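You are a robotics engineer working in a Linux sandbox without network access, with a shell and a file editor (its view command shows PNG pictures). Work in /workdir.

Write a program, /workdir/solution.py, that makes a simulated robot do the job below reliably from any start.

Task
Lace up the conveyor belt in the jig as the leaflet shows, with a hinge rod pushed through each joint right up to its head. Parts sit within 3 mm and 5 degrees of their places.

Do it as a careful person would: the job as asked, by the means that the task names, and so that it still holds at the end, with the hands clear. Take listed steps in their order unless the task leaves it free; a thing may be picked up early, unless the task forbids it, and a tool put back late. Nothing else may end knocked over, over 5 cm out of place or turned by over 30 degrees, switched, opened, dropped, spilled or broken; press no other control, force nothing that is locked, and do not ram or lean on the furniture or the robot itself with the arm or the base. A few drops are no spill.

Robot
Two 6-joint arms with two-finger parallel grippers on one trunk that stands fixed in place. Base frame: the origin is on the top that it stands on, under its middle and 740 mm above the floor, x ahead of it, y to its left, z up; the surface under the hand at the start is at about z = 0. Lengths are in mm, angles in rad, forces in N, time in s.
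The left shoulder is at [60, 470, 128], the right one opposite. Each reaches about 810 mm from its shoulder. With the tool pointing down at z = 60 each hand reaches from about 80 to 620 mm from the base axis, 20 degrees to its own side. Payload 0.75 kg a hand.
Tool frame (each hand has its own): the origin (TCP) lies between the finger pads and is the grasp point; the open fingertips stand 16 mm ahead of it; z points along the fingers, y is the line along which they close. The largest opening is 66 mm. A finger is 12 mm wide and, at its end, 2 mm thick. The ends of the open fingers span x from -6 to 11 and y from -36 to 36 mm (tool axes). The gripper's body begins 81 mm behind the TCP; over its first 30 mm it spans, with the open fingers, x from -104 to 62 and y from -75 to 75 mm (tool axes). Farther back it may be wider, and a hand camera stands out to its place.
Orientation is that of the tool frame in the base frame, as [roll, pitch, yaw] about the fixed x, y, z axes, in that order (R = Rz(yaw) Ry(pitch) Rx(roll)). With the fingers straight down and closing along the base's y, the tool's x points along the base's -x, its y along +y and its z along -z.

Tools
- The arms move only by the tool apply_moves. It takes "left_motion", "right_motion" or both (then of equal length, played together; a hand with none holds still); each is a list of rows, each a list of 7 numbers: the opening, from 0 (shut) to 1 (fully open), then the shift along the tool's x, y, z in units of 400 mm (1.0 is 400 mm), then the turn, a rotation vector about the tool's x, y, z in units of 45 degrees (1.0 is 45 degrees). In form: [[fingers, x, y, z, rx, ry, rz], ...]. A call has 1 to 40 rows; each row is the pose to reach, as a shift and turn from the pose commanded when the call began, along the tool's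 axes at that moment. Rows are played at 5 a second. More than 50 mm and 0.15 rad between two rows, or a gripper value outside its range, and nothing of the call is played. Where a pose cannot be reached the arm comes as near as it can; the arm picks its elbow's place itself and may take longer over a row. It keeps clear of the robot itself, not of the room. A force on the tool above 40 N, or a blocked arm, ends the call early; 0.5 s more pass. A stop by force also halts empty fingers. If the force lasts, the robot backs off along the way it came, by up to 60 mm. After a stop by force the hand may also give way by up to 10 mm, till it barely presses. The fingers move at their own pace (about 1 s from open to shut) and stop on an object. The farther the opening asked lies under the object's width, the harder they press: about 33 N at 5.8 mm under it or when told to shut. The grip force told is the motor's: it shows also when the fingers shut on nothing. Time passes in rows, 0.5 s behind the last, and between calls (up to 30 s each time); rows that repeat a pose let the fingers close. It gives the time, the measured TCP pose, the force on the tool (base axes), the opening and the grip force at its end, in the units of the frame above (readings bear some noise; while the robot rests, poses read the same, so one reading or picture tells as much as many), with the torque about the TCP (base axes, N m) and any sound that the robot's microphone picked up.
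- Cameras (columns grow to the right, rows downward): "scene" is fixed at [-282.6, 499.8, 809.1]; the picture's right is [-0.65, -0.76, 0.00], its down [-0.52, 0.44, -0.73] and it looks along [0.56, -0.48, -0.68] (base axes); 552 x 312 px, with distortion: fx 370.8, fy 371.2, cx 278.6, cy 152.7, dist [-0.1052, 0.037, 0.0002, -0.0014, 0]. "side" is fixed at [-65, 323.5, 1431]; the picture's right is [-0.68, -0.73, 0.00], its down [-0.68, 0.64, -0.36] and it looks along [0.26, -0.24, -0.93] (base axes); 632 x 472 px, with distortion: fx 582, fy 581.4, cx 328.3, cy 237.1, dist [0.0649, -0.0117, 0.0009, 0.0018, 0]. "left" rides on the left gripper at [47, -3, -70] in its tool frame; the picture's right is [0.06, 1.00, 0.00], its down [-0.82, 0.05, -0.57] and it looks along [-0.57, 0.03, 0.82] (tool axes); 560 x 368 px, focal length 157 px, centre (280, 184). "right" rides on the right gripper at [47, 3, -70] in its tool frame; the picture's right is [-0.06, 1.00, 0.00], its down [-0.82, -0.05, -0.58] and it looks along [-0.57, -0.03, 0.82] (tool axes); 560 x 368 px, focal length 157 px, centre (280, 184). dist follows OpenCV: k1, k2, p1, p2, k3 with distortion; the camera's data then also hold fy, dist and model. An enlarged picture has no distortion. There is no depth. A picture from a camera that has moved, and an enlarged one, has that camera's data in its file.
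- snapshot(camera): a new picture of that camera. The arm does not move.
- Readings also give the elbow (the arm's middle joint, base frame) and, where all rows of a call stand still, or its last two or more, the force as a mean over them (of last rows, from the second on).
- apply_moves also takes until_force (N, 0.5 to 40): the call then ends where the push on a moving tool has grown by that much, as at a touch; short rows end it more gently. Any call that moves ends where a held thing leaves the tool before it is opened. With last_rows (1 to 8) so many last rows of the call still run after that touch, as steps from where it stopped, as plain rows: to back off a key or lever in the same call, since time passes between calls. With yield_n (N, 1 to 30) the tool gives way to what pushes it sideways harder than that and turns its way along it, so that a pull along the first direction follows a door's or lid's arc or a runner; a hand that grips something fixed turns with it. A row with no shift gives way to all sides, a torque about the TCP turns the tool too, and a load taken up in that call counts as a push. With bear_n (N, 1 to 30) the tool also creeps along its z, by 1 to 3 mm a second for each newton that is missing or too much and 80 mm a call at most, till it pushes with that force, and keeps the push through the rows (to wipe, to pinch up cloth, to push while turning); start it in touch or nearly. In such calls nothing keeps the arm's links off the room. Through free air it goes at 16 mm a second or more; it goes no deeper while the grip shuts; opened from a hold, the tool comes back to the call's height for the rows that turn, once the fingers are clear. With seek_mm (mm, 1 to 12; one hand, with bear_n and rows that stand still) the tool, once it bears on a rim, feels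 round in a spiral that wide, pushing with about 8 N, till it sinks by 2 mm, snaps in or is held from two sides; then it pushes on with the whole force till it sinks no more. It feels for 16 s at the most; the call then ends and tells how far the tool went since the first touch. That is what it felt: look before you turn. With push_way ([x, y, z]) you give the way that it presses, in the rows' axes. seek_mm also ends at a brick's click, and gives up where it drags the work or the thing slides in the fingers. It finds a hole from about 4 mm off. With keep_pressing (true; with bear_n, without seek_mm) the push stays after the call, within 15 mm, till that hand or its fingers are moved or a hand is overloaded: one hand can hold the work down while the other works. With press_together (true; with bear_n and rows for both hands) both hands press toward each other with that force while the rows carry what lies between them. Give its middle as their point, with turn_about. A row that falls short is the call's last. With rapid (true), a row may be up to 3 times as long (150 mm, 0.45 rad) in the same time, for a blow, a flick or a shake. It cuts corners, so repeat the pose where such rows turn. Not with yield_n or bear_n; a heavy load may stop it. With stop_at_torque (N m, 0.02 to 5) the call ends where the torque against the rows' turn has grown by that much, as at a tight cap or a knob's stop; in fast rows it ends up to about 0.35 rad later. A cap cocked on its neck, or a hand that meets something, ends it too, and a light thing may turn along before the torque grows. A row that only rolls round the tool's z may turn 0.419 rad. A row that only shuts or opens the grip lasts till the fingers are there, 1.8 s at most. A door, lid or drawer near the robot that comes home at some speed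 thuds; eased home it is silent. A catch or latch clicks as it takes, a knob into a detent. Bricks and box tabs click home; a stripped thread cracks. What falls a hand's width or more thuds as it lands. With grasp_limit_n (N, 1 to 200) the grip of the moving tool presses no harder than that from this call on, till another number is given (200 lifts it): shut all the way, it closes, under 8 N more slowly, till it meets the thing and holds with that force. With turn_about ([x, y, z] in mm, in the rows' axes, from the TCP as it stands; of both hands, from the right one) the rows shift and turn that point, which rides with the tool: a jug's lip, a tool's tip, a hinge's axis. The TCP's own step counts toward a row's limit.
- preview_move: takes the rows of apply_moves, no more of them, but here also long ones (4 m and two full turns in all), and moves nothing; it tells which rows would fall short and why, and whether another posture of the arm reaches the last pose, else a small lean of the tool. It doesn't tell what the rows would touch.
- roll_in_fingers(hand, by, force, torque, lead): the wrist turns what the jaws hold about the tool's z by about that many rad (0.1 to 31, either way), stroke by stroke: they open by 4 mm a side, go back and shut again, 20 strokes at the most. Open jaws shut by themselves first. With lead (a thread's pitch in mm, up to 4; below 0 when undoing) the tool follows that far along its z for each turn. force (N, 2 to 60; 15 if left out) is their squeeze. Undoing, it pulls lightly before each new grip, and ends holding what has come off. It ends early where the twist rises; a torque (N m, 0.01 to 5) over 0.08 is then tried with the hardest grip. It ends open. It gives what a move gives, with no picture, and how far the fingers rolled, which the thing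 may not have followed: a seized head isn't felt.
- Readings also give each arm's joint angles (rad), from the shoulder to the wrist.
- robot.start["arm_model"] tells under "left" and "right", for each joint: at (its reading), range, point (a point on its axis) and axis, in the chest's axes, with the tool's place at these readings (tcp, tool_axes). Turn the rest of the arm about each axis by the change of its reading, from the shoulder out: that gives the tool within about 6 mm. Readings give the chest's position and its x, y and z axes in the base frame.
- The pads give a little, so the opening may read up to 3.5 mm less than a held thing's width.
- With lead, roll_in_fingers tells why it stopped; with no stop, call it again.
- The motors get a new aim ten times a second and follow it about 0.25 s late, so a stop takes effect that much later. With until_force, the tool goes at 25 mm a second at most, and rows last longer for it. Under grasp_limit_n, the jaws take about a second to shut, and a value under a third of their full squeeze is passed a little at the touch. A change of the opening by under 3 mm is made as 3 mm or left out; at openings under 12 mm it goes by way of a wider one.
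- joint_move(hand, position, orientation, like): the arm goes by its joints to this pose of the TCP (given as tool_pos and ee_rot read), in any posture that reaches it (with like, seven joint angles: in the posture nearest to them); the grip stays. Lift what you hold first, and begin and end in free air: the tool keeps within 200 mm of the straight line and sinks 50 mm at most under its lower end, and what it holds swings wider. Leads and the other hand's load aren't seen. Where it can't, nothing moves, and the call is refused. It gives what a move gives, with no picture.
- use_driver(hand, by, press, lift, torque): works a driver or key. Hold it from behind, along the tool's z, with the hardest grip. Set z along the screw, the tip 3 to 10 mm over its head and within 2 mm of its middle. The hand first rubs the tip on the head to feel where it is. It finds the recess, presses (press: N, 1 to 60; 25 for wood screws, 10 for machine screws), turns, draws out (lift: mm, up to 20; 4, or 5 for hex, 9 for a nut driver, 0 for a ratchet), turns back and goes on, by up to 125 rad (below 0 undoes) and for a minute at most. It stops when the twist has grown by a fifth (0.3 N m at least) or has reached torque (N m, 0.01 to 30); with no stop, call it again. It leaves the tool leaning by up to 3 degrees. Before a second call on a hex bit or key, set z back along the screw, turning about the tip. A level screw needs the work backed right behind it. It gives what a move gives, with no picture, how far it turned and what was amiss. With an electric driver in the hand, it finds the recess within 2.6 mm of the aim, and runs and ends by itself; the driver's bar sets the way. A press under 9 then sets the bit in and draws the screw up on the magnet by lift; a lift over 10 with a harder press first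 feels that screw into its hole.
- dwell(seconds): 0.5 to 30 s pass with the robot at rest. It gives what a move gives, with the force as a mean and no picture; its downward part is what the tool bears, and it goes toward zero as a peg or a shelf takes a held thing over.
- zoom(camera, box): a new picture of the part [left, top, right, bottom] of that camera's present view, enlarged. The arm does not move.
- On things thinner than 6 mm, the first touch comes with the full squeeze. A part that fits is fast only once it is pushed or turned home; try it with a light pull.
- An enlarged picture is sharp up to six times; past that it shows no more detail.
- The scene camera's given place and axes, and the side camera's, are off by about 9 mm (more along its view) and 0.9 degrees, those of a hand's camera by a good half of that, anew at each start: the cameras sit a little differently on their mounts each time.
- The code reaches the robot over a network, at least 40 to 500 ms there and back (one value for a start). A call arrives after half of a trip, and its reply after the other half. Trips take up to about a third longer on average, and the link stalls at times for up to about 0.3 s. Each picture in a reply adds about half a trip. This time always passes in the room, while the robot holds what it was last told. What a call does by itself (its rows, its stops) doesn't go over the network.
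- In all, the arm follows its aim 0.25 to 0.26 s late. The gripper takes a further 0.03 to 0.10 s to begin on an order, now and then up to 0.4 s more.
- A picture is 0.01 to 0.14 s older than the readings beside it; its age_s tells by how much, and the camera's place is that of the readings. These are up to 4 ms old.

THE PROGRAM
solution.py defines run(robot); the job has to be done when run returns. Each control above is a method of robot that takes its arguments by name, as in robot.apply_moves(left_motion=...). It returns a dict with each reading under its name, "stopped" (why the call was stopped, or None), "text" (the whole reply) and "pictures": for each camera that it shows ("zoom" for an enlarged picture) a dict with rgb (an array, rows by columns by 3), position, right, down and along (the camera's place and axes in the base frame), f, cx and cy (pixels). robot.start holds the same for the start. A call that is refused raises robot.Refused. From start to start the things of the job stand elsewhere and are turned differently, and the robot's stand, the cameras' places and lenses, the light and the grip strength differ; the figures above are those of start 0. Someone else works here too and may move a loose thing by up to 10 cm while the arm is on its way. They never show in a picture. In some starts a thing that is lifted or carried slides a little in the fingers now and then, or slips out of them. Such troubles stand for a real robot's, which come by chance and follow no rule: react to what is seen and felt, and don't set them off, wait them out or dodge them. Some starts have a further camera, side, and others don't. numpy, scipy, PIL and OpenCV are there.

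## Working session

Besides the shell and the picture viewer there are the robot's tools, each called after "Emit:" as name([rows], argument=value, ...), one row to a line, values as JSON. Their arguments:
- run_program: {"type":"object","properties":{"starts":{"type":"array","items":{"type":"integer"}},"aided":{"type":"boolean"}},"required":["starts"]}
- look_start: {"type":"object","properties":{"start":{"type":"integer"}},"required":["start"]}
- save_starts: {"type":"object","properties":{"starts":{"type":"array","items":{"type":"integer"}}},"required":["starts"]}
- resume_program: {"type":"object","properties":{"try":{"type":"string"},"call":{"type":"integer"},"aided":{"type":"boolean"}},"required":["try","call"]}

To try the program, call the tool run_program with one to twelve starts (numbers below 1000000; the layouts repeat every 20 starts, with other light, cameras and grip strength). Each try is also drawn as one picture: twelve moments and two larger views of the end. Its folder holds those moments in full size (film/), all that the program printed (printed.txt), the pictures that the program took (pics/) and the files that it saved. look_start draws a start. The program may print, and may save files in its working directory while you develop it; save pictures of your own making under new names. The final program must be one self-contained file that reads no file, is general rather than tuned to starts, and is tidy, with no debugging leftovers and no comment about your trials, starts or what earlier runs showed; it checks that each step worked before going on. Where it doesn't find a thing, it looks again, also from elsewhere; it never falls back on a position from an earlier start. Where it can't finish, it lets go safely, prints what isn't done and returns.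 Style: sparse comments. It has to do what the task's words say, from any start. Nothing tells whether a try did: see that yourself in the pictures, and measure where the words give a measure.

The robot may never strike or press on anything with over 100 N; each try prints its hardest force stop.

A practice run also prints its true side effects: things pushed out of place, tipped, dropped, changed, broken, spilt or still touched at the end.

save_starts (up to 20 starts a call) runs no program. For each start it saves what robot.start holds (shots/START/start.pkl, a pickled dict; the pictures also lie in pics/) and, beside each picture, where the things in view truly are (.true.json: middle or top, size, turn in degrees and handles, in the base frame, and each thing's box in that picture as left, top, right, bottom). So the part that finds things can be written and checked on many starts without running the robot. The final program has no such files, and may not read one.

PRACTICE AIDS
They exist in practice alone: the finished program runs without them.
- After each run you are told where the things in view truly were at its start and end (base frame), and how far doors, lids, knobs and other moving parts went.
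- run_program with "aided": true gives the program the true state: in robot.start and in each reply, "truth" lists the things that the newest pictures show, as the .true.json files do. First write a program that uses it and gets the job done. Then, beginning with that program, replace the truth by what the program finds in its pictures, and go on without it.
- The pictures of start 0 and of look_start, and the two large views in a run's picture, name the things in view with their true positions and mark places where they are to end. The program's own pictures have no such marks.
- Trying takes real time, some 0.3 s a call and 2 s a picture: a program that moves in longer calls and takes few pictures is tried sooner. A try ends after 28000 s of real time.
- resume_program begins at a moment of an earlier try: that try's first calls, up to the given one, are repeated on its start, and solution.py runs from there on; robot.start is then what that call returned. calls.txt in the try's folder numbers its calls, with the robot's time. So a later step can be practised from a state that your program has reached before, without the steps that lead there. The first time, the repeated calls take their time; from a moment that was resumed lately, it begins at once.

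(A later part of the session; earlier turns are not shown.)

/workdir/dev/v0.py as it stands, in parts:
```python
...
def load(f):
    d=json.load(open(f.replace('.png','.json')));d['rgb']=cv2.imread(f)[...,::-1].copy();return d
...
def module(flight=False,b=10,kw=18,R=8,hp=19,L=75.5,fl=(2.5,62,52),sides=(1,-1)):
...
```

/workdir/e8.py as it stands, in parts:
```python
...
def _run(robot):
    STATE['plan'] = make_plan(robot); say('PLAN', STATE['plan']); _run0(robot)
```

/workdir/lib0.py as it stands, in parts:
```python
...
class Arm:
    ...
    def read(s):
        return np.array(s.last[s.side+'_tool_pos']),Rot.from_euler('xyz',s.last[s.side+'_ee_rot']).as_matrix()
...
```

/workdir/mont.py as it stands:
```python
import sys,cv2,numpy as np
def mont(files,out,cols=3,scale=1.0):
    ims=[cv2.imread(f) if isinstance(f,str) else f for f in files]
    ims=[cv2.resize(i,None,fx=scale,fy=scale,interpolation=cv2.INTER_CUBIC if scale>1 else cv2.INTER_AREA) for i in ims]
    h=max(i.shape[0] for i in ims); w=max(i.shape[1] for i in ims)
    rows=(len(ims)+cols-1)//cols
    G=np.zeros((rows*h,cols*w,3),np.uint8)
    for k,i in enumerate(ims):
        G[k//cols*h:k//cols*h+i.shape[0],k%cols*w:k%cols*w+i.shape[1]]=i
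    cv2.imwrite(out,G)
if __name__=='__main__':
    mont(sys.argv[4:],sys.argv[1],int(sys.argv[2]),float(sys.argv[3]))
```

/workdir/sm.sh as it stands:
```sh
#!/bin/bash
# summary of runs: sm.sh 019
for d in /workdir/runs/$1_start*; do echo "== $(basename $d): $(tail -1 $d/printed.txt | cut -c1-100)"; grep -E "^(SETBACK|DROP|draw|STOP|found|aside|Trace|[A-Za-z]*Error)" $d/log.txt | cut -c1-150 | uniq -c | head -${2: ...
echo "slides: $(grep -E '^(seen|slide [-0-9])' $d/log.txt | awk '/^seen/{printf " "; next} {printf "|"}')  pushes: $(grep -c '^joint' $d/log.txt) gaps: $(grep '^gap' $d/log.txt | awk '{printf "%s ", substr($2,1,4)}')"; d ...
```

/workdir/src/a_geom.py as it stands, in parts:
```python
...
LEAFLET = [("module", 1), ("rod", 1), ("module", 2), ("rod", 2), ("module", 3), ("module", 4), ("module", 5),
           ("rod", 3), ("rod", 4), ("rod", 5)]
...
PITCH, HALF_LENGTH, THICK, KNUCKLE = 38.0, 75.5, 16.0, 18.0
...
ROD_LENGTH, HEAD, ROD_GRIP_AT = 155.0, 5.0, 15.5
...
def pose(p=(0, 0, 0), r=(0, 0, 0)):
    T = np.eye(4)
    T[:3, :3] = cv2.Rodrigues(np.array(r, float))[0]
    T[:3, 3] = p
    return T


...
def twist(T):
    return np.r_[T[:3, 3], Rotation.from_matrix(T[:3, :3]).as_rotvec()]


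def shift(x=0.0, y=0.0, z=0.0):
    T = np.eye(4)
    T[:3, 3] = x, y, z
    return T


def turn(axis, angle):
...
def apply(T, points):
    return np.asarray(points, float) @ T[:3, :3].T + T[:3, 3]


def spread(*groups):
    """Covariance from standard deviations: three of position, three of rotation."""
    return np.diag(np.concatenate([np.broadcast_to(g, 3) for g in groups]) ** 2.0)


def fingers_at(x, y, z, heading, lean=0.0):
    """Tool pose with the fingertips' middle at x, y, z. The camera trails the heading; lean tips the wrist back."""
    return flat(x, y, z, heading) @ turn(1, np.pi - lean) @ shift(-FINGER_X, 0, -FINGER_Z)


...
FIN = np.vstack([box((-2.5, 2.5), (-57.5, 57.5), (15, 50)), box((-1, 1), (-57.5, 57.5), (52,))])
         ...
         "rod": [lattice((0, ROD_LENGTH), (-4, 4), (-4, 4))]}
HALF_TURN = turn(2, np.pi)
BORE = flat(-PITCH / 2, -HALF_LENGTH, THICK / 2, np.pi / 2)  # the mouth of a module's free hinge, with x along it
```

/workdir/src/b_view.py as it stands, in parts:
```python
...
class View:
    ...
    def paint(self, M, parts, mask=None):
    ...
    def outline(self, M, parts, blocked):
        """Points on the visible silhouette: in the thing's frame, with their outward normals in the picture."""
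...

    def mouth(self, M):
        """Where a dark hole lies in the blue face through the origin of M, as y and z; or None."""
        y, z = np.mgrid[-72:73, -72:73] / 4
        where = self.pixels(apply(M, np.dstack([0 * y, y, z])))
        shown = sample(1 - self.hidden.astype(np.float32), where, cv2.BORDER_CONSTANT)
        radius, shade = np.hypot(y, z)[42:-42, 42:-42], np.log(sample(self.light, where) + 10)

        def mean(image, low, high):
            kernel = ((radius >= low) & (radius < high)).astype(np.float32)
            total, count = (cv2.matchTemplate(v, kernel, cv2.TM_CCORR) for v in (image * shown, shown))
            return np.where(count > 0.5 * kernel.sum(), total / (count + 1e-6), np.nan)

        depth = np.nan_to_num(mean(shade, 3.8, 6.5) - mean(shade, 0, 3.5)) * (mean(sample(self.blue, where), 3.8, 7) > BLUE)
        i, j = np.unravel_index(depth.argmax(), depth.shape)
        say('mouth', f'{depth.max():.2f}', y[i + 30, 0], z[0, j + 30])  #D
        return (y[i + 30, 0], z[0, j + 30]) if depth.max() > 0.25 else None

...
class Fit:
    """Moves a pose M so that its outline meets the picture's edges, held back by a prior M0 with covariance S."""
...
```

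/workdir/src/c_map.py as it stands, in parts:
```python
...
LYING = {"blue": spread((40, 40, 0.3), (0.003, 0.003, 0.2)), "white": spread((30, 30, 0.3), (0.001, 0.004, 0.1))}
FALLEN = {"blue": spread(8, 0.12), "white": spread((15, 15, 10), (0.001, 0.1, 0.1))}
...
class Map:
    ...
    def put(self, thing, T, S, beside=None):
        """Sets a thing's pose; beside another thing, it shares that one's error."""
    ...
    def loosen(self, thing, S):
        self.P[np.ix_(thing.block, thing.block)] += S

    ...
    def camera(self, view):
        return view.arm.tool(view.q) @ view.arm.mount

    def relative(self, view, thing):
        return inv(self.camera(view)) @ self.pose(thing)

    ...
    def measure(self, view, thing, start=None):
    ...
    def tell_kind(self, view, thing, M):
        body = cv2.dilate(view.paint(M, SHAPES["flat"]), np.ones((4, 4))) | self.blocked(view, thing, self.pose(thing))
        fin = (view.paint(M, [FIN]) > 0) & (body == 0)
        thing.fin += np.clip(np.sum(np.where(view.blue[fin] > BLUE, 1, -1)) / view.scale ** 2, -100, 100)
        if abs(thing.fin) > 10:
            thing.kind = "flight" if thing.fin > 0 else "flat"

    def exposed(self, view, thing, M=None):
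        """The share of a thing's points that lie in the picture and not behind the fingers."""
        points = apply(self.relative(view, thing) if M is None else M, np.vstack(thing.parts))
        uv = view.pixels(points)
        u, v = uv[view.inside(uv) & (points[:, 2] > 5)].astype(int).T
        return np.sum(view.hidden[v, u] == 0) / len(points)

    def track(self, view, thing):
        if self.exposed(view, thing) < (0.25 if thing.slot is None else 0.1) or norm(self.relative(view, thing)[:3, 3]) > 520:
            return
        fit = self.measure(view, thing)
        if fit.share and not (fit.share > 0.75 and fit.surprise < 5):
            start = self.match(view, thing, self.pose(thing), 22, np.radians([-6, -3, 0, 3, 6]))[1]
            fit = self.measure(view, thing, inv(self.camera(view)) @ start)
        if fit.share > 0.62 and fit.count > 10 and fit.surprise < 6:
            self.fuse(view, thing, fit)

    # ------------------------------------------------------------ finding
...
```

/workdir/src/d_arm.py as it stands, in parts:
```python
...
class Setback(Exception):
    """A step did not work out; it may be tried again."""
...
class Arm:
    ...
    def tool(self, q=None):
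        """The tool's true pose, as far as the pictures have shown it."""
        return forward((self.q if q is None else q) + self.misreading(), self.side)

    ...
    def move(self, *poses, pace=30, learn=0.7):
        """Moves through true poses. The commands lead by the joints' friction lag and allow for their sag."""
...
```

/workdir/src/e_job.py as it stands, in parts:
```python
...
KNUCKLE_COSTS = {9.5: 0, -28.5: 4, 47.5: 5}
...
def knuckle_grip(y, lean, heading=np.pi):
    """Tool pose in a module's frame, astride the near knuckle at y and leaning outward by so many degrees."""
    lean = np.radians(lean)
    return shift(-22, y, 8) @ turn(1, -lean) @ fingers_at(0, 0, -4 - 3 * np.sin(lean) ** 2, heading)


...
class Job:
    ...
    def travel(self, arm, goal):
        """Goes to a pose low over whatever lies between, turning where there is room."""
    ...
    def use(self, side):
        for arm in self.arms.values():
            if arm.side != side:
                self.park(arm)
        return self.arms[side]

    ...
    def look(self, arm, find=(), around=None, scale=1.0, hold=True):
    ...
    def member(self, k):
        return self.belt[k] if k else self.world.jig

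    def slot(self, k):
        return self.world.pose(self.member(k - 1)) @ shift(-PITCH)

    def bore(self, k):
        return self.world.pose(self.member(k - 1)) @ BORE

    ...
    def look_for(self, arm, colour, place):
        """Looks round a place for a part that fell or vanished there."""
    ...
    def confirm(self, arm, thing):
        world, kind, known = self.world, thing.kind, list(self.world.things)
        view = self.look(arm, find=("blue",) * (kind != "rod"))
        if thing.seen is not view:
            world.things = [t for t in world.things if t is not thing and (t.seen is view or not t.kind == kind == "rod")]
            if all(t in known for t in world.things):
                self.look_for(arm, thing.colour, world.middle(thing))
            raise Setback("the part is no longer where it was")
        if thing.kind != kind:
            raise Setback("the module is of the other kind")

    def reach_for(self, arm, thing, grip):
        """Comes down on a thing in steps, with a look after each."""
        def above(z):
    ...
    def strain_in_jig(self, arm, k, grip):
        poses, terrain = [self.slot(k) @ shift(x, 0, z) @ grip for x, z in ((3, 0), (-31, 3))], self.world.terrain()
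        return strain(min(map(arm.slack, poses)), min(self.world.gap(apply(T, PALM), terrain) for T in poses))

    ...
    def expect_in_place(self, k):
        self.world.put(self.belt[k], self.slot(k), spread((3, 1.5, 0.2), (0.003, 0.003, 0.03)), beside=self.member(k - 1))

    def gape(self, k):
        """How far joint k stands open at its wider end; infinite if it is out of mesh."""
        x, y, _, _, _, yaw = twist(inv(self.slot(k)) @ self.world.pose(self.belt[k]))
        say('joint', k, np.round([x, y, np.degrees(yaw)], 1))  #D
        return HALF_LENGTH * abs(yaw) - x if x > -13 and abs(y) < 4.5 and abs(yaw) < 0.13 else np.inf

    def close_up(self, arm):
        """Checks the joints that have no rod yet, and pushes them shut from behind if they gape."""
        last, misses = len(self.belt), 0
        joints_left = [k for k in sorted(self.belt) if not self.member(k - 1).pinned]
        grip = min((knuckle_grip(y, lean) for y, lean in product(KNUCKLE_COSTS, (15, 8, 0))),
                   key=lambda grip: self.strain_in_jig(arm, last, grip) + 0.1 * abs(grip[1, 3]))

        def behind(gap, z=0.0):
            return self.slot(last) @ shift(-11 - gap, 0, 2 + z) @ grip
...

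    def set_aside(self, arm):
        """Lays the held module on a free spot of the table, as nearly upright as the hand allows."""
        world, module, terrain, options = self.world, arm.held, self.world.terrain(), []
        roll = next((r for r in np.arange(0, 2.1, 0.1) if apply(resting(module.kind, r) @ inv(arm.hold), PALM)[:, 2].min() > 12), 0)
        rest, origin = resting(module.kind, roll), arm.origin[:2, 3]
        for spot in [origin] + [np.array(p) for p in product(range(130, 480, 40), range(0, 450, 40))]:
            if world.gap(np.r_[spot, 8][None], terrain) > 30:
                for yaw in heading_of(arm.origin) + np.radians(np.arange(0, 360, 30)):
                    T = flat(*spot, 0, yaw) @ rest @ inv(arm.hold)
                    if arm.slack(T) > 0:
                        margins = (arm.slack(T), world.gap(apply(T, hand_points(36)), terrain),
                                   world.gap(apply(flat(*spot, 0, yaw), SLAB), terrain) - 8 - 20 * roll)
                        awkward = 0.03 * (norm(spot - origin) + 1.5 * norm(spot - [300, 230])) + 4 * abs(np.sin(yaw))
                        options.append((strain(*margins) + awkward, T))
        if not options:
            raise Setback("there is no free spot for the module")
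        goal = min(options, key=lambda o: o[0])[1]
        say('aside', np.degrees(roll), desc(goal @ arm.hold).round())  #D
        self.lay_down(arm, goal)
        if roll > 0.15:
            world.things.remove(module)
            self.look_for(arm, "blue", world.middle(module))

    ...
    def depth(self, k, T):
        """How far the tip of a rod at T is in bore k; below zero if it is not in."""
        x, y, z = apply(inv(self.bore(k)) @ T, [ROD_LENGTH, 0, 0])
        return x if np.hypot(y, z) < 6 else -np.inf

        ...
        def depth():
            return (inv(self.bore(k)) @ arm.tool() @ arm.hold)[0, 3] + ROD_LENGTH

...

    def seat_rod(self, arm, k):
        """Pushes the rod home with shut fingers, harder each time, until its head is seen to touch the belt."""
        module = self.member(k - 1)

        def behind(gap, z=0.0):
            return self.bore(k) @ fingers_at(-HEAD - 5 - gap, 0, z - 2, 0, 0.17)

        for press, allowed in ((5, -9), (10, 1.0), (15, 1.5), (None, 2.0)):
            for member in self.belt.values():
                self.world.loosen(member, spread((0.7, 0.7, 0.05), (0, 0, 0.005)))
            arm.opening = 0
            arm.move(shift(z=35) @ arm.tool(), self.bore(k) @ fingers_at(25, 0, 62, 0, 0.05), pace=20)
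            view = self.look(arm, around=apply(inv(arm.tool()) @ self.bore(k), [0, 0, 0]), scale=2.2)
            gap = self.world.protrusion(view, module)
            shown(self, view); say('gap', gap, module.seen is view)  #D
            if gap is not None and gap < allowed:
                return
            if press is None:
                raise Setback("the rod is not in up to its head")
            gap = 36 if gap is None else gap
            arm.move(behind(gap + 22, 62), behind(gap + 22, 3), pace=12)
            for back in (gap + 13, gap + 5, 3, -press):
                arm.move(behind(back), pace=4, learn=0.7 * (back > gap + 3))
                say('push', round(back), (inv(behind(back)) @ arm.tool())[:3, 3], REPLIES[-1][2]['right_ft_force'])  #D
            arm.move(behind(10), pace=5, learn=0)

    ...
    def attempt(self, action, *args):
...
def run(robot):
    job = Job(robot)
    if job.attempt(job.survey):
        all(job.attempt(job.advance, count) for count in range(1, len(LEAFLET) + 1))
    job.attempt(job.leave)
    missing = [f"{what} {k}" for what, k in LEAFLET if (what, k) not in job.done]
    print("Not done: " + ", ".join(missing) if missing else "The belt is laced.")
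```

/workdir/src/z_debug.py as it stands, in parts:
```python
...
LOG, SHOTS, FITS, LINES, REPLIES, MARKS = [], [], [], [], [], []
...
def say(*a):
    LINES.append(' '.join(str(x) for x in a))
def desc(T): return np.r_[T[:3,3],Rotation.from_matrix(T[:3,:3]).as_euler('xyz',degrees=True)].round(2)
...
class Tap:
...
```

```bash
cd /workdir && ./sm.sh 021 22 | cut -c1-130; python - <<'E'
import json,glob
for f in glob.glob('/workdir/shots/0/pics/*scene*.true.json')+glob.glob('/workdir/shots/0/*scene*.true.json'):
    d=json.load(open(f)); print(f, str(d)[:900])
E
ls runs/021_start28 | grep -v "^v"
```

```text
== 021_start17: The belt is laced.
      1 DROP flight [424. 286.  43.  -0.  -0. -92.]
      1 SETBACK advance (6,) the part slipped out of the hand
      1 found flight[422. 289.   1.  -0.  -1. -87.]
      1 draw clear 20 [0 1 0]
      1 DROP rod [354. -67.  97.   1.   0.  90.]
      1 SETBACK advance (8,) the part slipped out of the hand
      1 found rod[350. -67.  48.  -0.  -1.  90.]
slides:  | || || || ||  pushes: 21 gaps: 36.5 0.23 None -0.2 33.3 0.20 34.0 0.22 35.6 0.15 
== 021_start21: The belt is laced.
      1 DROP flat [289.  22.  51.   1.   0.   1.]
      1 SETBACK advance (3,) the part slipped out of the hand
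      1 found flight[288.  23.  35.   6.   0.   8.]
      1 SETBACK advance (3,) the module is of the other kind
      1 DROP rod [ 342. -255.   85.    0.   -0.   83.]
      1 SETBACK advance (4,) the part slipped out of the hand
      1 found rod[ 341. -265.   24.    0.    7.   83.]
slides:  | | | | |  pushes: 14 gaps: 37.7 0.34 37.4 0.00 37.1 0.15 34.7 0.77 34.4 0.46 
== 021_start23: Not done: rod 2, module 3, module 4, module 5, rod 3, rod 4, rod 5
      1 DROP flat [ 55. 219.  38.  -0.   0.  91.]
      1 SETBACK advance (3,) the part slipped out of the hand
      1 found flat[ 56. 235.   1.   0.   0.  94.]
     14 SETBACK advance (4,) the rod is not in up to its head
slides:  | |  pushes: 4 gaps: 36.4 0.29 None None None None None None None None None None None None None None None None None None 
== 021_start25: The belt is laced.
      1 DROP flight [ 370.  332.   64.    0.    0. -110.]
      1 SETBACK advance (1,) the part slipped out of the hand
      1 found flight[363. 325.   4.  -0.   5.  73.]
      1 SETBACK advance (1,) the module is of the other kind
      1 SETBACK advance (5,) the module is of the other kind
      1 draw clear 20 [0 1 0]
      1 DROP rod [244. -93. 100.   1.   0.  90.]
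      1 SETBACK advance (10,) the part slipped out of the hand
      1 found rod[242. -95.  56.   0.   5.  90.]
slides:  | | | | |  pushes: 14 gaps: 33.9 0.16 None 0.17 None -0.0 36.6 0.14 32.9 0.13 
== 021_start26: The belt is laced.
      1 DROP flight [418. 309.  38.   0.   0.  20.]
      1 SETBACK advance (1,) the part slipped out of the hand
      1 found flight[ 410.  306.    1.    0.    1. -165.]
      1 draw clear 12 [0 1 0]
      1 DROP rod [363. -20.  99.   0.  -0.  90.]
      1 SETBACK advance (8,) the part slipped out of the hand
      1 found rod[361. -20.  46.  -0.  -2.  91.]
slides:  | | | | |  pushes: 16 gaps: 32.9 0.43 31.1 -0.1 33.5 -0.6 None 0.14 30.0 1.12 1.23 
== 021_start27: The belt is laced.
      1 DROP flight [265. 348.  37.  -0.  -1. 176.]
      1 SETBACK advance (1,) the part slipped out of the hand
      1 found flat[260. 347.   2.  -0.  -1. 163.]
      1 STOP 117 stopped in row 7 (left hand): the held thing left the tool; the commanded pose is now the measured one time_s: 20
      1 SETBACK advance (3,) the part slipped out of the hand
      1 found flat[143.  89.   3.   1.   4. 123.]
      1 STOP 227 stopped in row 15 (left hand): the held thing left the tool; the commanded pose is now the measured one time_s: 3
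      1 SETBACK advance (6,) the part slipped out of the hand
      1 found flight[ 259.  255.   26. -180.   60.  -86.]
      1 aside 45.836623610465864 [124. 240.  16.  -0.  46.   3.]
      1 found flight[125. 238.   1.  -0.  -1.   5.]
      1 SETBACK advance (6,) the module had to be laid aside first
      1 STOP 273 stopped in row 6 (left hand): the held thing left the tool; the commanded pose is now the measured one time_s: 44
      1 SETBACK advance (6,) the part slipped out of the hand
      1 found flight[149. 203.  -0.  -1.  -1.   4.]
      1 STOP 293 stopped in row 5 (left hand): the held thing left the tool; the commanded pose is now the measured one time_s: 47
      1 SETBACK advance (6,) the part slipped out of the hand
      1 found flight[145. 200.   0.  -1.  -1.   2.]
      1 draw clear 4 [0 1 0]
      1 DROP rod [325. -71.  95.   1.   1.  90.]
      1 SETBACK advance (9,) the part slipped out of the hand
      1 found rod[329. -71.  52.   0.   0.  91.]
slides:  || | | | |  pushes: 20 gaps: 33.6 0.27 32.8 0.15 34.3 -1.1 33.8 -1.2 36.4 0.26 
== 021_start28: The belt is laced.
      1 DROP flat [302. -52.  41.   0.  -0.   0.]
      1 DROP rod [ 348. -310.   40.    0.    0.   90.]
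      1 SETBACK advance (4,) the rod did not go in
slides:  | |||| |||| |||| |  pushes: 16 gaps: 34.1 0.21 None -0.3 36.1 0.16 36.3 0.35 39.2 0.29 
== 021_start30: The belt is laced.
      1 DROP flight [ 286.  240.   64.   -0.    0. -155.]
      1 SETBACK advance (1,) the part slipped out of the hand
      1 found flight[290. 242.  14.  -7.  16.  20.]
      1 SETBACK advance (5,) the part is no longer where it was
      1 DROP rod [ 131. -213.   35.   -0.    0.   89.]
slides:  | | | | ||  pushes: 13 gaps: 33.5 0.35 32.2 0.07 32.5 0.17 38.6 0.15 32.9 0.14 
/workdir/shots/0/pics/000_scene.true.json {'time_s': 0.0, 'things': [{'name': 'flight module', 'centre': [263.0, 316.0, 26.0], 'size': [151.0, 54.0, 52.0], 'yaw': 25.0, 'tilt': 0, 'foot_top_z': [0.0, 52.0], 'box': [171, 223, 227, 263]}, {'name': 'hinge rod', 'centre': [349.0, -331.0, 25.0], 'size': [10.0, 10.0, 155.0], 'yaw': -29.0, 'tilt': 90, 'foot_top_z': [19.0, 31.0], 'box': [327, 117, 371, 124]}, {'name': 'flat belt module', 'centre': [153.0, 104.0, 8.0], 'size': [151.0, 54.0, 16.0], 'yaw': 46.0, 'tilt': 0, 'foot_top_z': [0.0, 16.0], 'box': [261, 216, 320, 238]}, {'name': 'hinge rod', 'centre': [381.0, -349.0, 25.0], 'size': [10.0, 10.0, 155.0], 'yaw': 151.0, 'tilt': 90, 'foot_top_z': [19.0, 31.0], 'box': [325, 111, 368, 118]}, {'name': 'flat belt module', 'centre': [325.0, 160.0, 8.0], 'size': [151.0, 54.0, 16.0], 'yaw': -77.0, 'tilt': 0, 'foot_top_z': [0.0, 16.0], 'box': [209, 179, 260, 219]}, {'name': 'hinge rod', 'centr
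calls.txt
film
film.png
log.txt
pics
printed.txt
rec.pkl
solution.py
```

View /workdir/start0/pics/000_side.png

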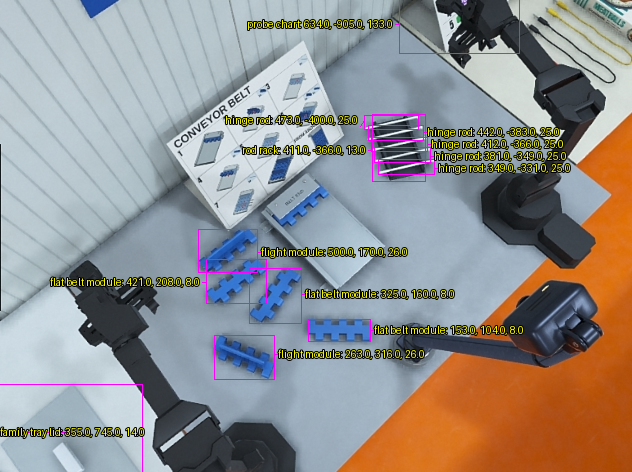

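```bash
cd /workdir && grep -n -B42 -m1 "not in up" runs/021_start23/log.txt | cut -c1-170 | head -30;  grep -n "^rod\|^tip\|^bore\|^aimed\|^mouth\|^in \|^hold" runs/021_start23/log.txt | sed -n 28,60p | cut -c1-170
```

```text
147-  [46] call 150 r rod:0.89/33/s0.7
148-tip [-10.1  -0.7  27.2  -0.6  -1.3   0. ]
149-  [47] call 152 r
150-mouth 1.02 -0.5 0.0
151-bore [-31.6  -1.7   5.1  -0.1   0.   -0.4]
152-hold 0.77 n 59 [-0.2 -0.  -0.2 -0.  -0.2  0. ] w 4.8
153-  [48] call 156 r
154-mouth 1.08 0.0 0.0
155-aimed [-9.3  1.7  0.2 -0.  -0.   0.4]
156-in 8 0 0 -3.8 [-5.4, -15.1, 0.6]
157-in 8 0 1.5 3.6 [-5.6, -10.2, 0.3]
158-in 24 0 0 4.7 [-8.4, -22.0, -0.9]
159-in 24 0 1.5 25.6 [-3.9, -6.5, 0.3]
160-in 43 0 0 44.0 [-3.5, -6.7, 0.2]
161-in 62 0 0 62.5 [-4.1, -7.1, -0.3]
162-in 81 0 0 81.6 [-3.8, -8.6, 1.4]
163-in 100 0 0 100.1 [-3.3, -8.7, 1.5]
164-in 117 0 0 115.2 [-4.6, -11.1, 3.1]
165-  [49] call 172 r flat2:0.95/47/s0.8 flight1:1.00/9/s0.3 end0:1.00/12/s0.1
166-head 0.29 n 4 [-3.5 -0.5  0. ]
167-gap None False
168-push 49 [ 1.7 -1.   0.2] [-3.2, -7.2, 0.4]
169-push 41 [ 2.2 -1.   0.2] [-4.0, -7.5, 0.7]
170-push 3 [-0.5  0.9  0.4] [-4.5, -8.6, -0.1]
171-push -5 [0.7 0.7 0.1] [-5.5, -12.0, 0.4]
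172-  [50] call 180 r flat2:0.97/48/s0.5 flight1:1.00/9/s0.5 end0:0.90/12/s0.2
173-head 0.35 n 5 [-3.5 -0.9  0. ]
174-gap None False
175-push 49 [ 0.3 -0.3  0.8] [-4.1, -7.0, 1.2]
176-push 41 [ 1.5 -1.4  1.1] [-4.3, -7.6, 0.5]
146:hold 0.78 n 60 [-0.3  0.   0.1  0.  -1.1 -0.3] w 4.8
148:tip [-10.1  -0.7  27.2  -0.6  -1.3   0. ]
150:mouth 1.02 -0.5 0.0
151:bore [-31.6  -1.7   5.1  -0.1   0.   -0.4]
152:hold 0.77 n 59 [-0.2 -0.  -0.2 -0.  -0.2  0. ] w 4.8
154:mouth 1.08 0.0 0.0
155:aimed [-9.3  1.7  0.2 -0.  -0.   0.4]
156:in 8 0 0 -3.8 [-5.4, -15.1, 0.6]
157:in 8 0 1.5 3.6 [-5.6, -10.2, 0.3]
158:in 24 0 0 4.7 [-8.4, -22.0, -0.9]
159:in 24 0 1.5 25.6 [-3.9, -6.5, 0.3]
160:in 43 0 0 44.0 [-3.5, -6.7, 0.2]
161:in 62 0 0 62.5 [-4.1, -7.1, -0.3]
162:in 81 0 0 81.6 [-3.8, -8.6, 1.4]
163:in 100 0 0 100.1 [-3.3, -8.7, 1.5]
164:in 117 0 0 115.2 [-4.6, -11.1, 3.1]
```

```bash
cd /workdir && sed -n 128,146p runs/021_start23/log.txt | cut -c1-170; python mont.py /tmp/m.png 2 1.4 runs/021_start23/v046.jpg runs/021_start23/v047.jpg runs/021_start23/v048.jpg runs/021_start23/v049.jpg; cat runs/0{19,20,21}_start*/log.txt | grep -A2 "^aimed" | grep -v "^--" | awk '/^aimed/{printf "\n%s", $0; next} {printf " | %s %s %s %s %s", $2,$3,$4,$5,$6}' | tr -d '[]' | awk '{print}' | grep -v "| 24 0 0" | head -40
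```

```text
  [40] call 128 l flight1:0.83/106/s1.0
seen [-25.8  -1.1   2.5   0.   -0.1  -0.2]
slide 2.2 [-8.   2.4 -0.5  0.1  0.2 -0.1]
slide home [ 1.2  2.4 -0.5  0.1  0.1 -0.1]
route [46.4]
  [41] call 134 l flat2:0.88/71/s0.5 flight1:1.00/15/s0.5 end0:1.00/10/s0.4 rod:0.78/37/s0.4 flat:0.99/139/s0.8 rod:0.99/61/s0.5 rod:0.94/63/s0.4
joint 2 [0.6 0.2 0. ]
route [52.1]
rod [ 343. -131.   25.   -0.   -0.  -79.] 0.0 cost 2
route [18.7]
  [42] call 138 r rod:0.85/72/s1.5 rod:0.77/29/s2.6 rod:0.67/33/s2.1 rod*:0.69/34/s2.1 rod:0.77/42/s1.7
  [43] call 140 r rod:0.77/66/s0.9 rod:0.71/22/s1.7 rod*:0.71/22/s1.7 rod:0.73/26/s0.8 rod*:0.73/26/s0.9 rod:0.73/29/s0.6 rod*:0.73/29/s0.5
  [44] call 143 r rod:0.84/72/s1.6 rod:0.60/15/s2.3 rod*:0.60/15/s2.4 rod:0.62/18/s1.0 rod*:0.59/17/s2.4 rod:0.23/8/s1.4 rod*:0.47/15/s1.3
pick err [-0.6 -0.4 -2. ] [ 342.6 -130.6   24.9    0.    -0.1  -79.2]
width 4.8
route [-9.3  2.1]
  [45] call 148 r flat2:0.95/43/s0.6 flight1:1.00/14/s0.3 end0:1.00/10/s0.3 flat:0.93/122/s1.7
joint 2 [ 0.6  0.2 -0.1]
hold 0.78 n 60 [-0.3  0.   0.1  0.  -1.1 -0.3] w 4.8

aimed -9.3  1.7  0.2 -0.  -0.   0.4 | 8 0 0 -3.8 -5.4, | 8 0 1.5 3.6 -5.6,
aimed -9.8  0.4 -5.3  0.1  2.7  0.1 | 8 0 0 -8.4 -6.5, | 8 0 1.5 10.7 -4.2,
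aimed -9.8 -4.6 -1.9 -0.6  0.4  0.1 | 8 0 0 -1.6 -5.1, | 8 0 1.5 7.3 -5.2,
```

View /tmp/m.png

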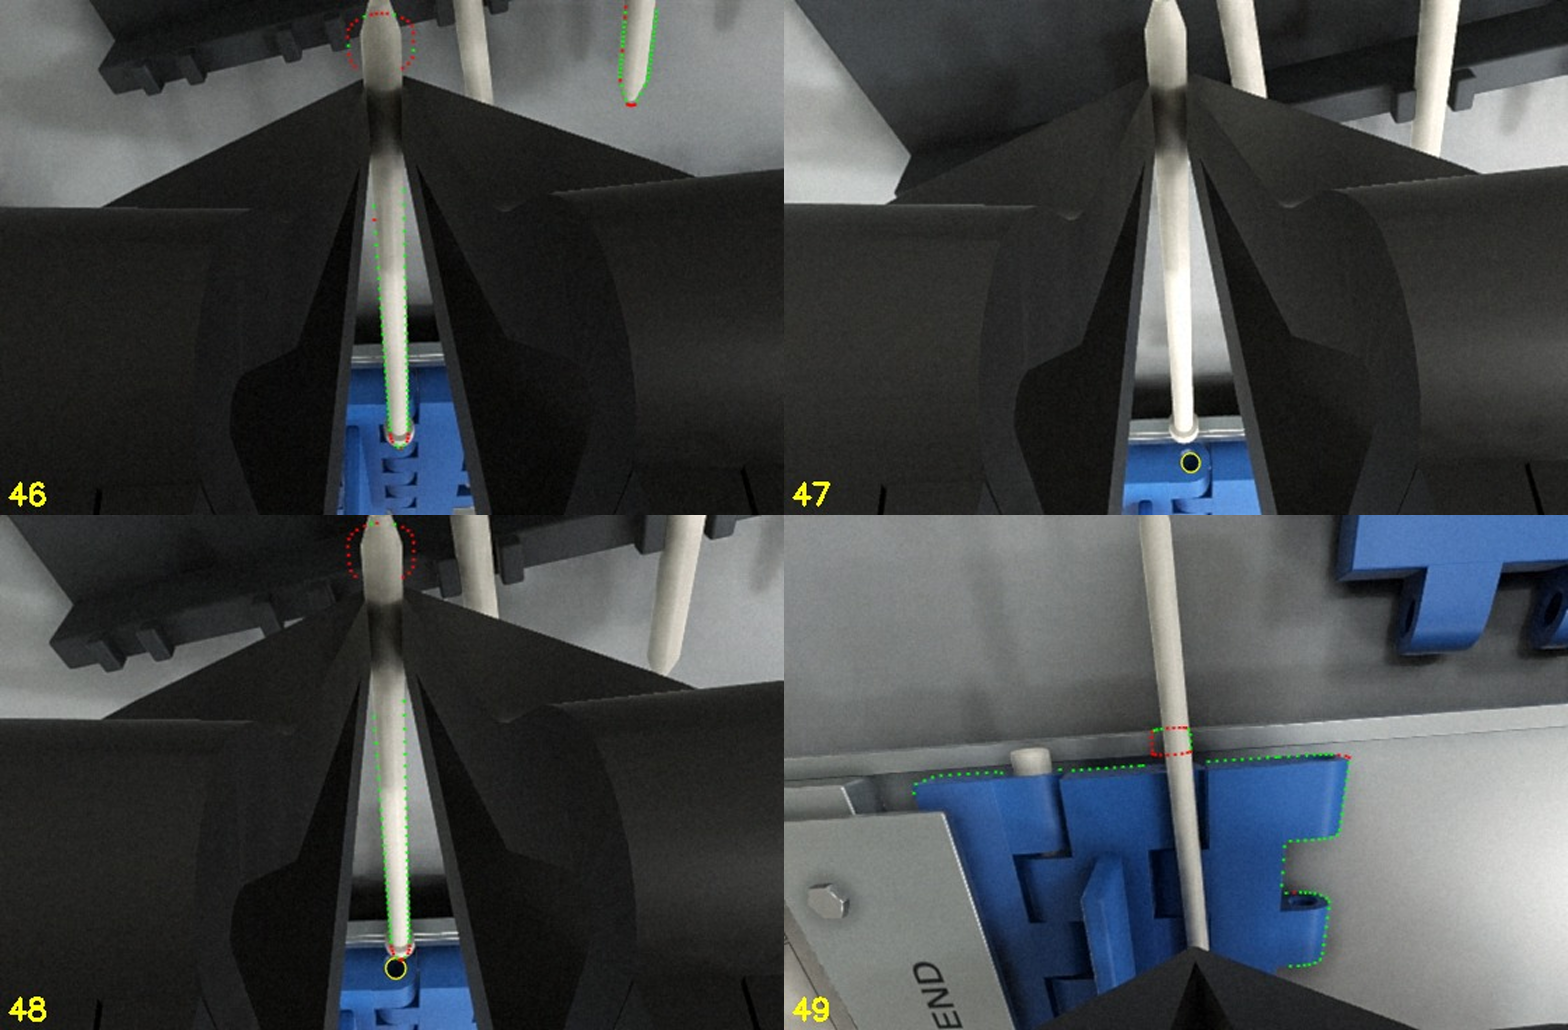

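```bash
cd /workdir && grep -n -A16 "^DROP fl" runs/021_start25/log.txt | grep -v "fallen" | cut -c1-150;  grep -n -A12 "^found fl" runs/021_start25/log.txt | grep -v fallen | cut -c1-150; grep -n -B6 -A4 "advance (5" runs/021_start25/log.txt | grep -v fallen| cut -c1-150; grep "^map" runs/021_start2[35]/log.txt; grep -n "^  \[[1-4]\]" runs/021_start23/log.txt | cut -c1-250
```

```text
25:DROP flight [ 370.  332.   64.    0.    0. -110.]
26-SETBACK advance (1,) the part slipped out of the hand
27-route [46.2]
38-  [12] call 35 l flight:0.85/80/s2.2 flight*:0.92/152/s0.0
39-found flight[363. 325.   4.  -0.   5.  73.]
40-grip left [ 363.  325.    4.    0.   -5. -107.] [9.5, 15] cost 0
41-route [48.1]
39:found flight[363. 325.   4.  -0.   5.  73.]
40-grip left [ 363.  325.    4.    0.   -5. -107.] [9.5, 15] cost 0
41-route [48.1]
42-  [13] call 37 l flight:0.92/143/s3.4 flat:0.91/76/s1.4 flight:0.92/104/s4.1
43-SETBACK advance (1,) the module is of the other kind
44-grip left [452. 218.   0.   0.   0.   2.] [9.5, 15] cost 10
45-route [15.]
179-grip left [ 362.  324.    1.    0.   -4. -107.] [9.5, 15] cost 0
180-route [34.3]
181-route [55.8]
182-  [48] call 172 l flat:0.93/159/s3.6
183-route [36.8]
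184-  [49] call 174 l flat:0.90/160/s2.7
185:SETBACK advance (5,) the module is of the other kind
186-grip left [349. 159.  -0.  -0.   0.  16.] [9.5, 15] cost 10
187-route [10.5]
188-  [50] call 178 l flat:0.97/143/s1.0 flight:0.91/108/s5.2 flight*:0.91/108/s5.3 flat:0.85/42/s1.5
runs/021_start23/log.txt:map flat[176. -63.  89.]-339 rod[ 234. -300.  101.]0 rod[ 270. -292.  101.]0 rod[ 304. -286.  101.]0 rod[ 338. -279.  101.]0 rod[ 344. -127.  -79.]0 end[356.  57.  -0.]0 flight[352. 439.  63.]107 flat[320. 286.  21.]-106 flight[511. 326.  97.]16 flat[ 40. 228.  96.]-48
runs/021_start25/log.txt:map rod[ 312. -507.  109.]0 rod[ 346. -495.  109.]0 rod[ 379. -483.  109.]0 rod[ 412. -472.  109.]0 rod[ 445. -460.  109.]0 end[410.  -1.  -1.]0 flight[387. 357.  92.]134 flat[215. 232.   8.]-4 flat[349. 160.  16.]-36 flat[132.  48. 172.]-113 flight[450. 219.   2.]75
4:  [3] call 7 r end*:0.25/4/s0.5 flat*:0.41/6/s0.6 flat*:0.96/37/s0.4 rod*:0.97/37/s0.1 rod*:0.99/38/s0.1 rod*:0.99/37/s0.1 rod*:0.99/37/s0.1 rod*:0.95/36/s0.3
6:  [4] call 9 r rod:0.98/58/s0.5 rod:1.00/60/s0.7 rod:0.98/60/s0.8 rod:1.00/46/s0.7 rod:0.92/55/s0.9 flat:0.91/27/s1.1 end*:0.91/16/s0.4 rod*:0.51/19/s0.1
```

```bash
cd /workdir && python mont.py /tmp/m.png 3 1 runs/021_start25/v012.jpg runs/021_start25/v013.jpg runs/021_start25/v048.jpg runs/021_start25/v049.jpg runs/021_start23/v003.jpg runs/021_start23/v004.jpg
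```

```text
(no output)
```

View /tmp/m.png

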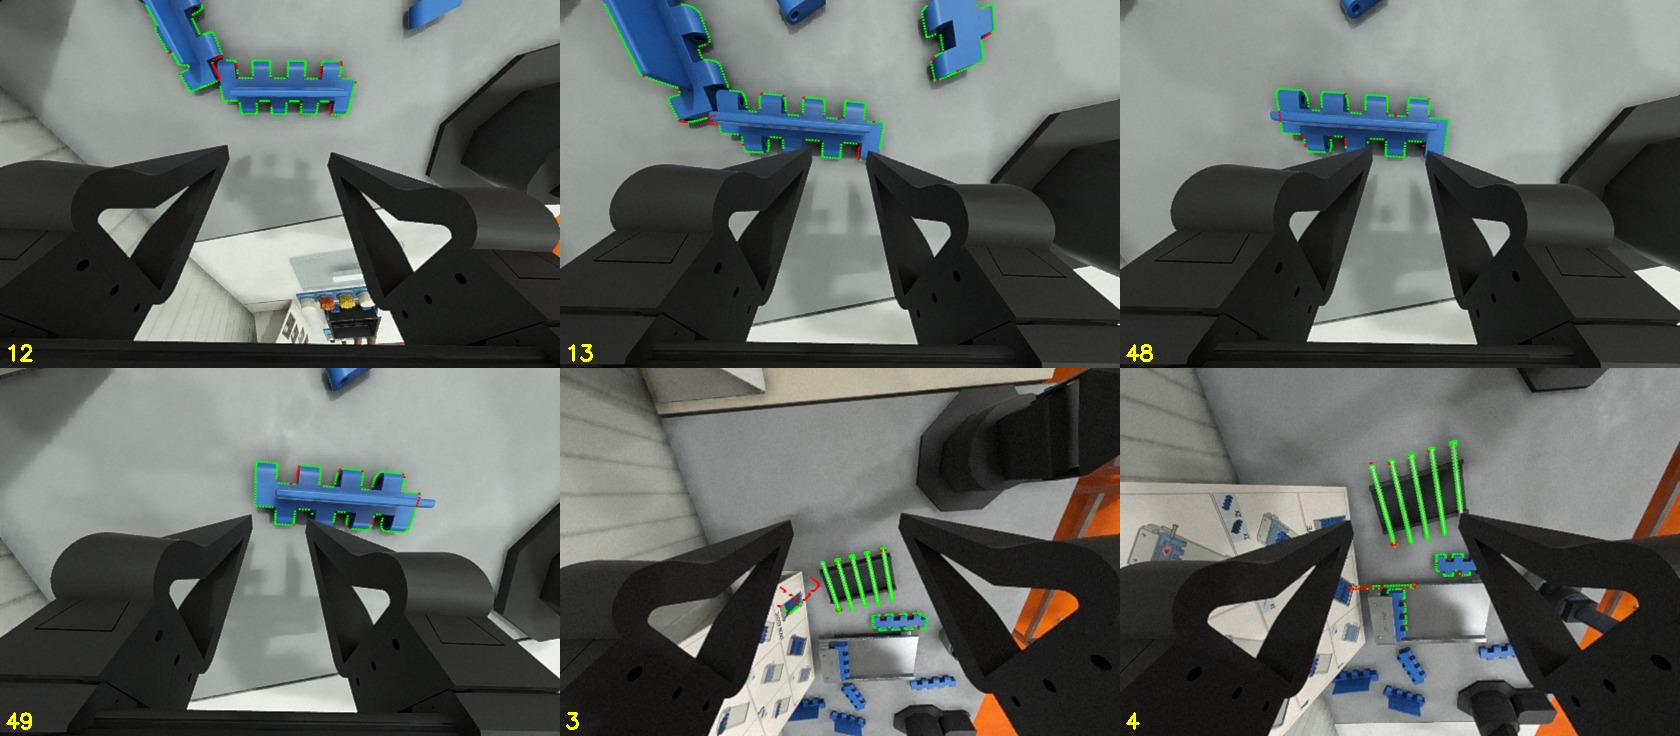

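```bash
cd /workdir && cat runs/0{19,20,21}_start*/log.txt | grep "^mouth" | awk '{print $2}' | sort -n | awk '{a[NR]=$1} END{print NR, a[1],a[2],a[3],a[4],a[5],a[10],a[20],a[int(NR/2)]}'; python - <<'E'
p='/workdir/src/e_job.py'; s=open(p).read()
a=s.index("    def close_up(self, arm):"); b=s.index("    def set_aside(self, arm):")
new='''    def behind_belt(self, arm, T, x, z=0.0):
        """Tool pose whose shut fingers touch the back of a last module at T, once it has moved on by x."""
        grip = min((knuckle_grip(y, lean) for y, lean in product(KNUCKLE_COSTS, (15, 8, 0))),
                   key=lambda grip: self.strain_in_jig(arm, len(self.belt), grip) + 0.1 * abs(grip[1, 3]))
        return T @ shift(x - 11, 0, 2 + z) @ grip

    def sight_last(self, arm):
        last = self.belt[len(self.belt)]
        for x, z in ((8, 70), (-7, 95), (-22, 120)):
            arm.opening = 32
            self.travel(arm, self.behind_belt(arm, self.slot(last.slot), x, z))
            if self.look(arm) is last.seen:
                return True
            self.world.loosen(last, spread((5, 3, 0), (0, 0, 0.05)))
        return False

    def shove(self, arm, T, gap):
        """Pushes the last module, which stands so far short of T, a little past there."""
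        arm.opening = 0
        arm.move(*(self.behind_belt(arm, T, -gap - 7, z) for z in (25, 0)), pace=8)
        arm.move(*(self.behind_belt(arm, T, x) for x in (4, -4)), pace=3, learn=0)

    def close_up(self, arm):
        """Checks the joints that have no rod yet, and pushes them shut from behind if they gape."""
        last = len(self.belt)
        joints_left = [k for k in sorted(self.belt) if not self.member(k - 1).pinned]
        for _ in range(5):
            seen = self.sight_last(arm)
            gapes = {k: self.gape(k) if seen or k < last else np.inf for k in joints_left}
            gap = max(gapes.values())
            if gap < 1.8:
                return
            if gap == np.inf:
                for k in range(max(gapes, key=gapes.get), last + 1):
                    self.belt.pop(k).slot = None
                    self.done.discard(("module", k))
                raise Setback("a module does not lie in its place")
            self.shove(arm, self.slot(last), gap)
            for k in joints_left:
                self.expect_in_place(k)
        raise Setback("the joints do not close")

    def take_up_slack(self):
        """The hinges have play, which adds up along the belt."""
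        arm = self.use("left")
        if not self.sight_last(arm):
            raise Setback("the end of the belt cannot be made out")
        say('stretch', twist(inv(self.world.pose(self.world.jig) @ shift(-PITCH * len(self.belt))) @ self.world.pose(self.belt[len(self.belt)])))  #D
        self.shove(arm, self.world.pose(self.belt[len(self.belt)]) @ shift(1), 1)

'''
s=s[:a]+new+s[b:]
s=s.replace('''        world, kind, known = self.world, thing.kind, list(self.world.things)
        view = self.look(arm, find=("blue",) * (kind != "rod"))
''','''        world, kind, known, expected = self.world, thing.kind, list(self.world.things), self.world.pose(thing)
        view = self.look(arm, find=("blue",) * (kind != "rod"))
''')
s=s.replace('''        if thing.kind != kind:
            raise Setback("the module is of the other kind")
''','''        if thing.kind != kind:
            raise Setback("the module is of the other kind")
        if world.pose(thing)[:3, 0] @ expected[:3, 0] < 0:
            raise Setback("the rod lies the other way round")
''')
s=s.replace('''            if press is None:
                raise Setback("the rod is not in up to its head")
''','''            if press is None or gap is None and press > 5:
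                self.check_bore(arm, k)
                raise Setback("the rod is not seen to be in up to its head")
''')
s=s.replace('''    def seat_rod(self, arm, k):''','''    def check_bore(self, arm, k):
        """Looks into a bore that should hold a rod; if it is empty, the rod is looked for."""
        module, arm.opening = self.member(k - 1), 30
        self.travel(arm, self.bore(k) @ fingers_at(-130, 0, 25, 0, 0.17))
        view = self.look(arm, around=(inv(arm.tool()) @ self.bore(k))[:3, 3], scale=2.5)
        if view.mouth(self.world.relative(view, module) @ BORE, 0.5):
            module.pinned = False
            self.look_for(arm, "white", self.bore(k)[:3, 3])
            raise Setback("the rod has missed the bore")

    def seat_rod(self, arm, k):''')
s=s.replace("around=apply(inv(arm.tool()) @ self.bore(k), [0, 0, 0]), scale=2.2","around=(inv(arm.tool()) @ self.bore(k))[:3, 3], scale=2.2")
s=s.replace('''    if job.attempt(job.survey):
        all(job.attempt(job.advance, count) for count in range(1, len(LEAFLET) + 1))
    job.attempt(job.leave)
''','''    if job.attempt(job.survey) and all(job.attempt(job.advance, count + 1) for count in range(len(LEAFLET))):
        job.attempt(job.take_up_slack)
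    job.attempt(job.leave)
''')
open(p,'w').write(s)

p='/workdir/src/b_view.py'; s=open(p).read()
s=s.replace("def mouth(self, M):","def mouth(self, M, contrast=0.25):").replace("if depth.max() > 0.25 else None","if depth.max() > contrast else None")
open(p,'w').write(s)

p='/workdir/src/c_map.py'; s=open(p).read()
s=s.replace('''        fin = (view.paint(M, [FIN]) > 0) & (body == 0)
''','''        fin = (cv2.erode(view.paint(M, [FIN]), np.ones((3, 3))) > 0) & (body == 0)
''').replace("if abs(thing.fin) > 10:","if abs(thing.fin) > 15:")
s=s.replace('''            fit = self.measure(view, thing, inv(self.camera(view)) @ start)
        if fit.share > 0.62''','''            fit = self.measure(view, thing, inv(self.camera(view)) @ start)
        if thing.kind == "rod" and 0.5 < fit.share < 0.95:
            fit = self.tell_way(view, thing, fit)
        if fit.share > 0.62''')
s=s.replace('''    def exposed(self''','''    def tell_way(self, view, rod, fit):
        """Turns a rod end for end in the map if its outline fits clearly better so."""
        blocked = self.blocked(view, rod, self.pose(rod))
        other = Fit(view, lambda M: view.outline(M, rod.parts, blocked), "white", fit.M @ END_FOR_END, spread((3, 1, 0.3), 0.004))
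        view.notes.append(f'rev:{other.share:.2f}/{other.count:.0f}')  #D
        if other.share < fit.share + 0.05 or other.count < max(fit.count, 25):
            return fit
        say('REVERSED', desc(self.pose(rod)).round())  #D
        self.put(rod, self.pose(rod) @ END_FOR_END, (FALLEN if rod.fallen else LYING)["white"])
        return self.measure(view, rod, other.M)

    def exposed(self''')
open(p,'w').write(s)
p='/workdir/src/a_geom.py'; s=open(p).read()
s=s.replace("HALF_TURN = turn(2, np.pi)\n","HALF_TURN = turn(2, np.pi)\nEND_FOR_END = shift(ROD_LENGTH) @ HALF_TURN\n")
open(p,'w').write(s)
E
cat > dev/replay.py <<'E'
"""dev/replay.py RUN : feeds the recorded replies to the present code until the calls differ in kind"""
import sys,pickle,glob,os,numpy as np
src=''.join(open(f).read() for f in sorted(glob.glob('/workdir/src/[a-z]_*.py')))
open('/tmp/replay_src.py','w').write(src)
exec(compile(src,'/tmp/replay_src.py','exec'))
SAVE=len(sys.argv)>2
R,_=pickle.load(open(f'/workdir/runs/{sys.argv[1]}/rec.pkl','rb'))
class End(BaseException): pass
class Fake:
    start=R[0][2]; i=0
    class Refused(Exception): pass
    def __getattr__(s,name):
        def call(**kw):
            j=s.i+1
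            if name in('snapshot','zoom'):
                while j<len(R) and R[j][0] not in('snapshot','zoom'): j+=1
            elif j<len(R) and R[j][0] in('snapshot','zoom'): return R[max(k for k in range(j) if 'left_tool_pos' in R[k][2])][2]
            if j>=len(R) or (name in('snapshot','zoom') and R[j][0]!=name): raise End()
            s.i=j; return R[j][2]
        return call
os.makedirs('/tmp/rp',exist_ok=True); os.chdir('/tmp/rp')
try: _run(Tap(Fake()))
except End: pass
print('\n'.join(LINES))
E
OPENBLAS_NUM_THREADS=1 python dev/replay.py 021_start23 | grep -E "REV|rev:|SETB|^map" | cut -c1-260 | head
```

```text
206 0.24 0.27 0.79 0.89 0.89 0.93 0.95 1.04Traceback (most recent call last):
  File "/workdir/dev/replay.py", line 22, in <module>
    try: _run(Tap(Fake()))
         ~~~~^^^^^^^^^^^^^
  File "/tmp/replay_src.py", line 1522, in run
    if job.attempt(job.survey) and all(job.attempt(job.advance, count + 1) for count in range(len(LEAFLET))):
                                   ~~~^^^^^^^^^^^^^^^^^^^^^^^^^^^^^^^^^^^^^^^^^^^^^^^^^^^^^^^^^^^^^^^^^^^^^^
  File "/tmp/replay_src.py", line 1522, in <genexpr>
    if job.attempt(job.survey) and all(job.attempt(job.advance, count + 1) for count in range(len(LEAFLET))):
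                                       ~~~~~~~~~~~^^^^^^^^^^^^^^^^^^^^^^^^
  File "/tmp/replay_src.py", line 1506, in attempt
    action(*args)
    ~~~~~~^^^^^^^
  File "/tmp/replay_src.py", line 1478, in advance
    (self.add_module if what == "module" else self.add_rod)(k)
    ~~~~~~~~~~~~~~~~~~~~~~~~~~~~~~~~~~~~~~~~~~~~~~~~~~~~~~~^^^
  File "/tmp/replay_src.py", line 1330, in add_module
    arm = self.use((arm or self.pick_module(k, kind)).side)
                           ~~~~~~~~~~~~~~~~^^^^^^^^^
  File "/tmp/replay_src.py", line 1178, in pick_module
    self.reach_for(arm, module, flip @ knuckle_grip(*style))
    ~~~~~~~~~~~~~~^^^^^^^^^^^^^^^^^^^^^^^^^^^^^^^^^^^^^^^^^^
  File "/tmp/replay_src.py", line 1121, in reach_for
    self.confirm(arm, thing)
    ~~~~~~~~~~~~^^^^^^^^^^^^
  File "/tmp/replay_src.py", line 1102, in confirm
    view = self.look(arm, find=("blue",) * (kind != "rod"))
  File "/tmp/replay_src.py", line 1037, in look
    view, world = arm.picture(around, scale), self.world
                  ~~~~~~~~~~~^^^^^^^^^^^^^^^
  File "/tmp/replay_src.py", line 909, in picture
    picture = self.robot.snapshot(camera=self.side)["pictures"][self.side]
              ~~~~~~~~~~~~~~~~~~~~~~~~~~~~~~~~~~~~~~~~~~~~~~~~~^^^^^^^^^^^
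KeyError: 'right'
```

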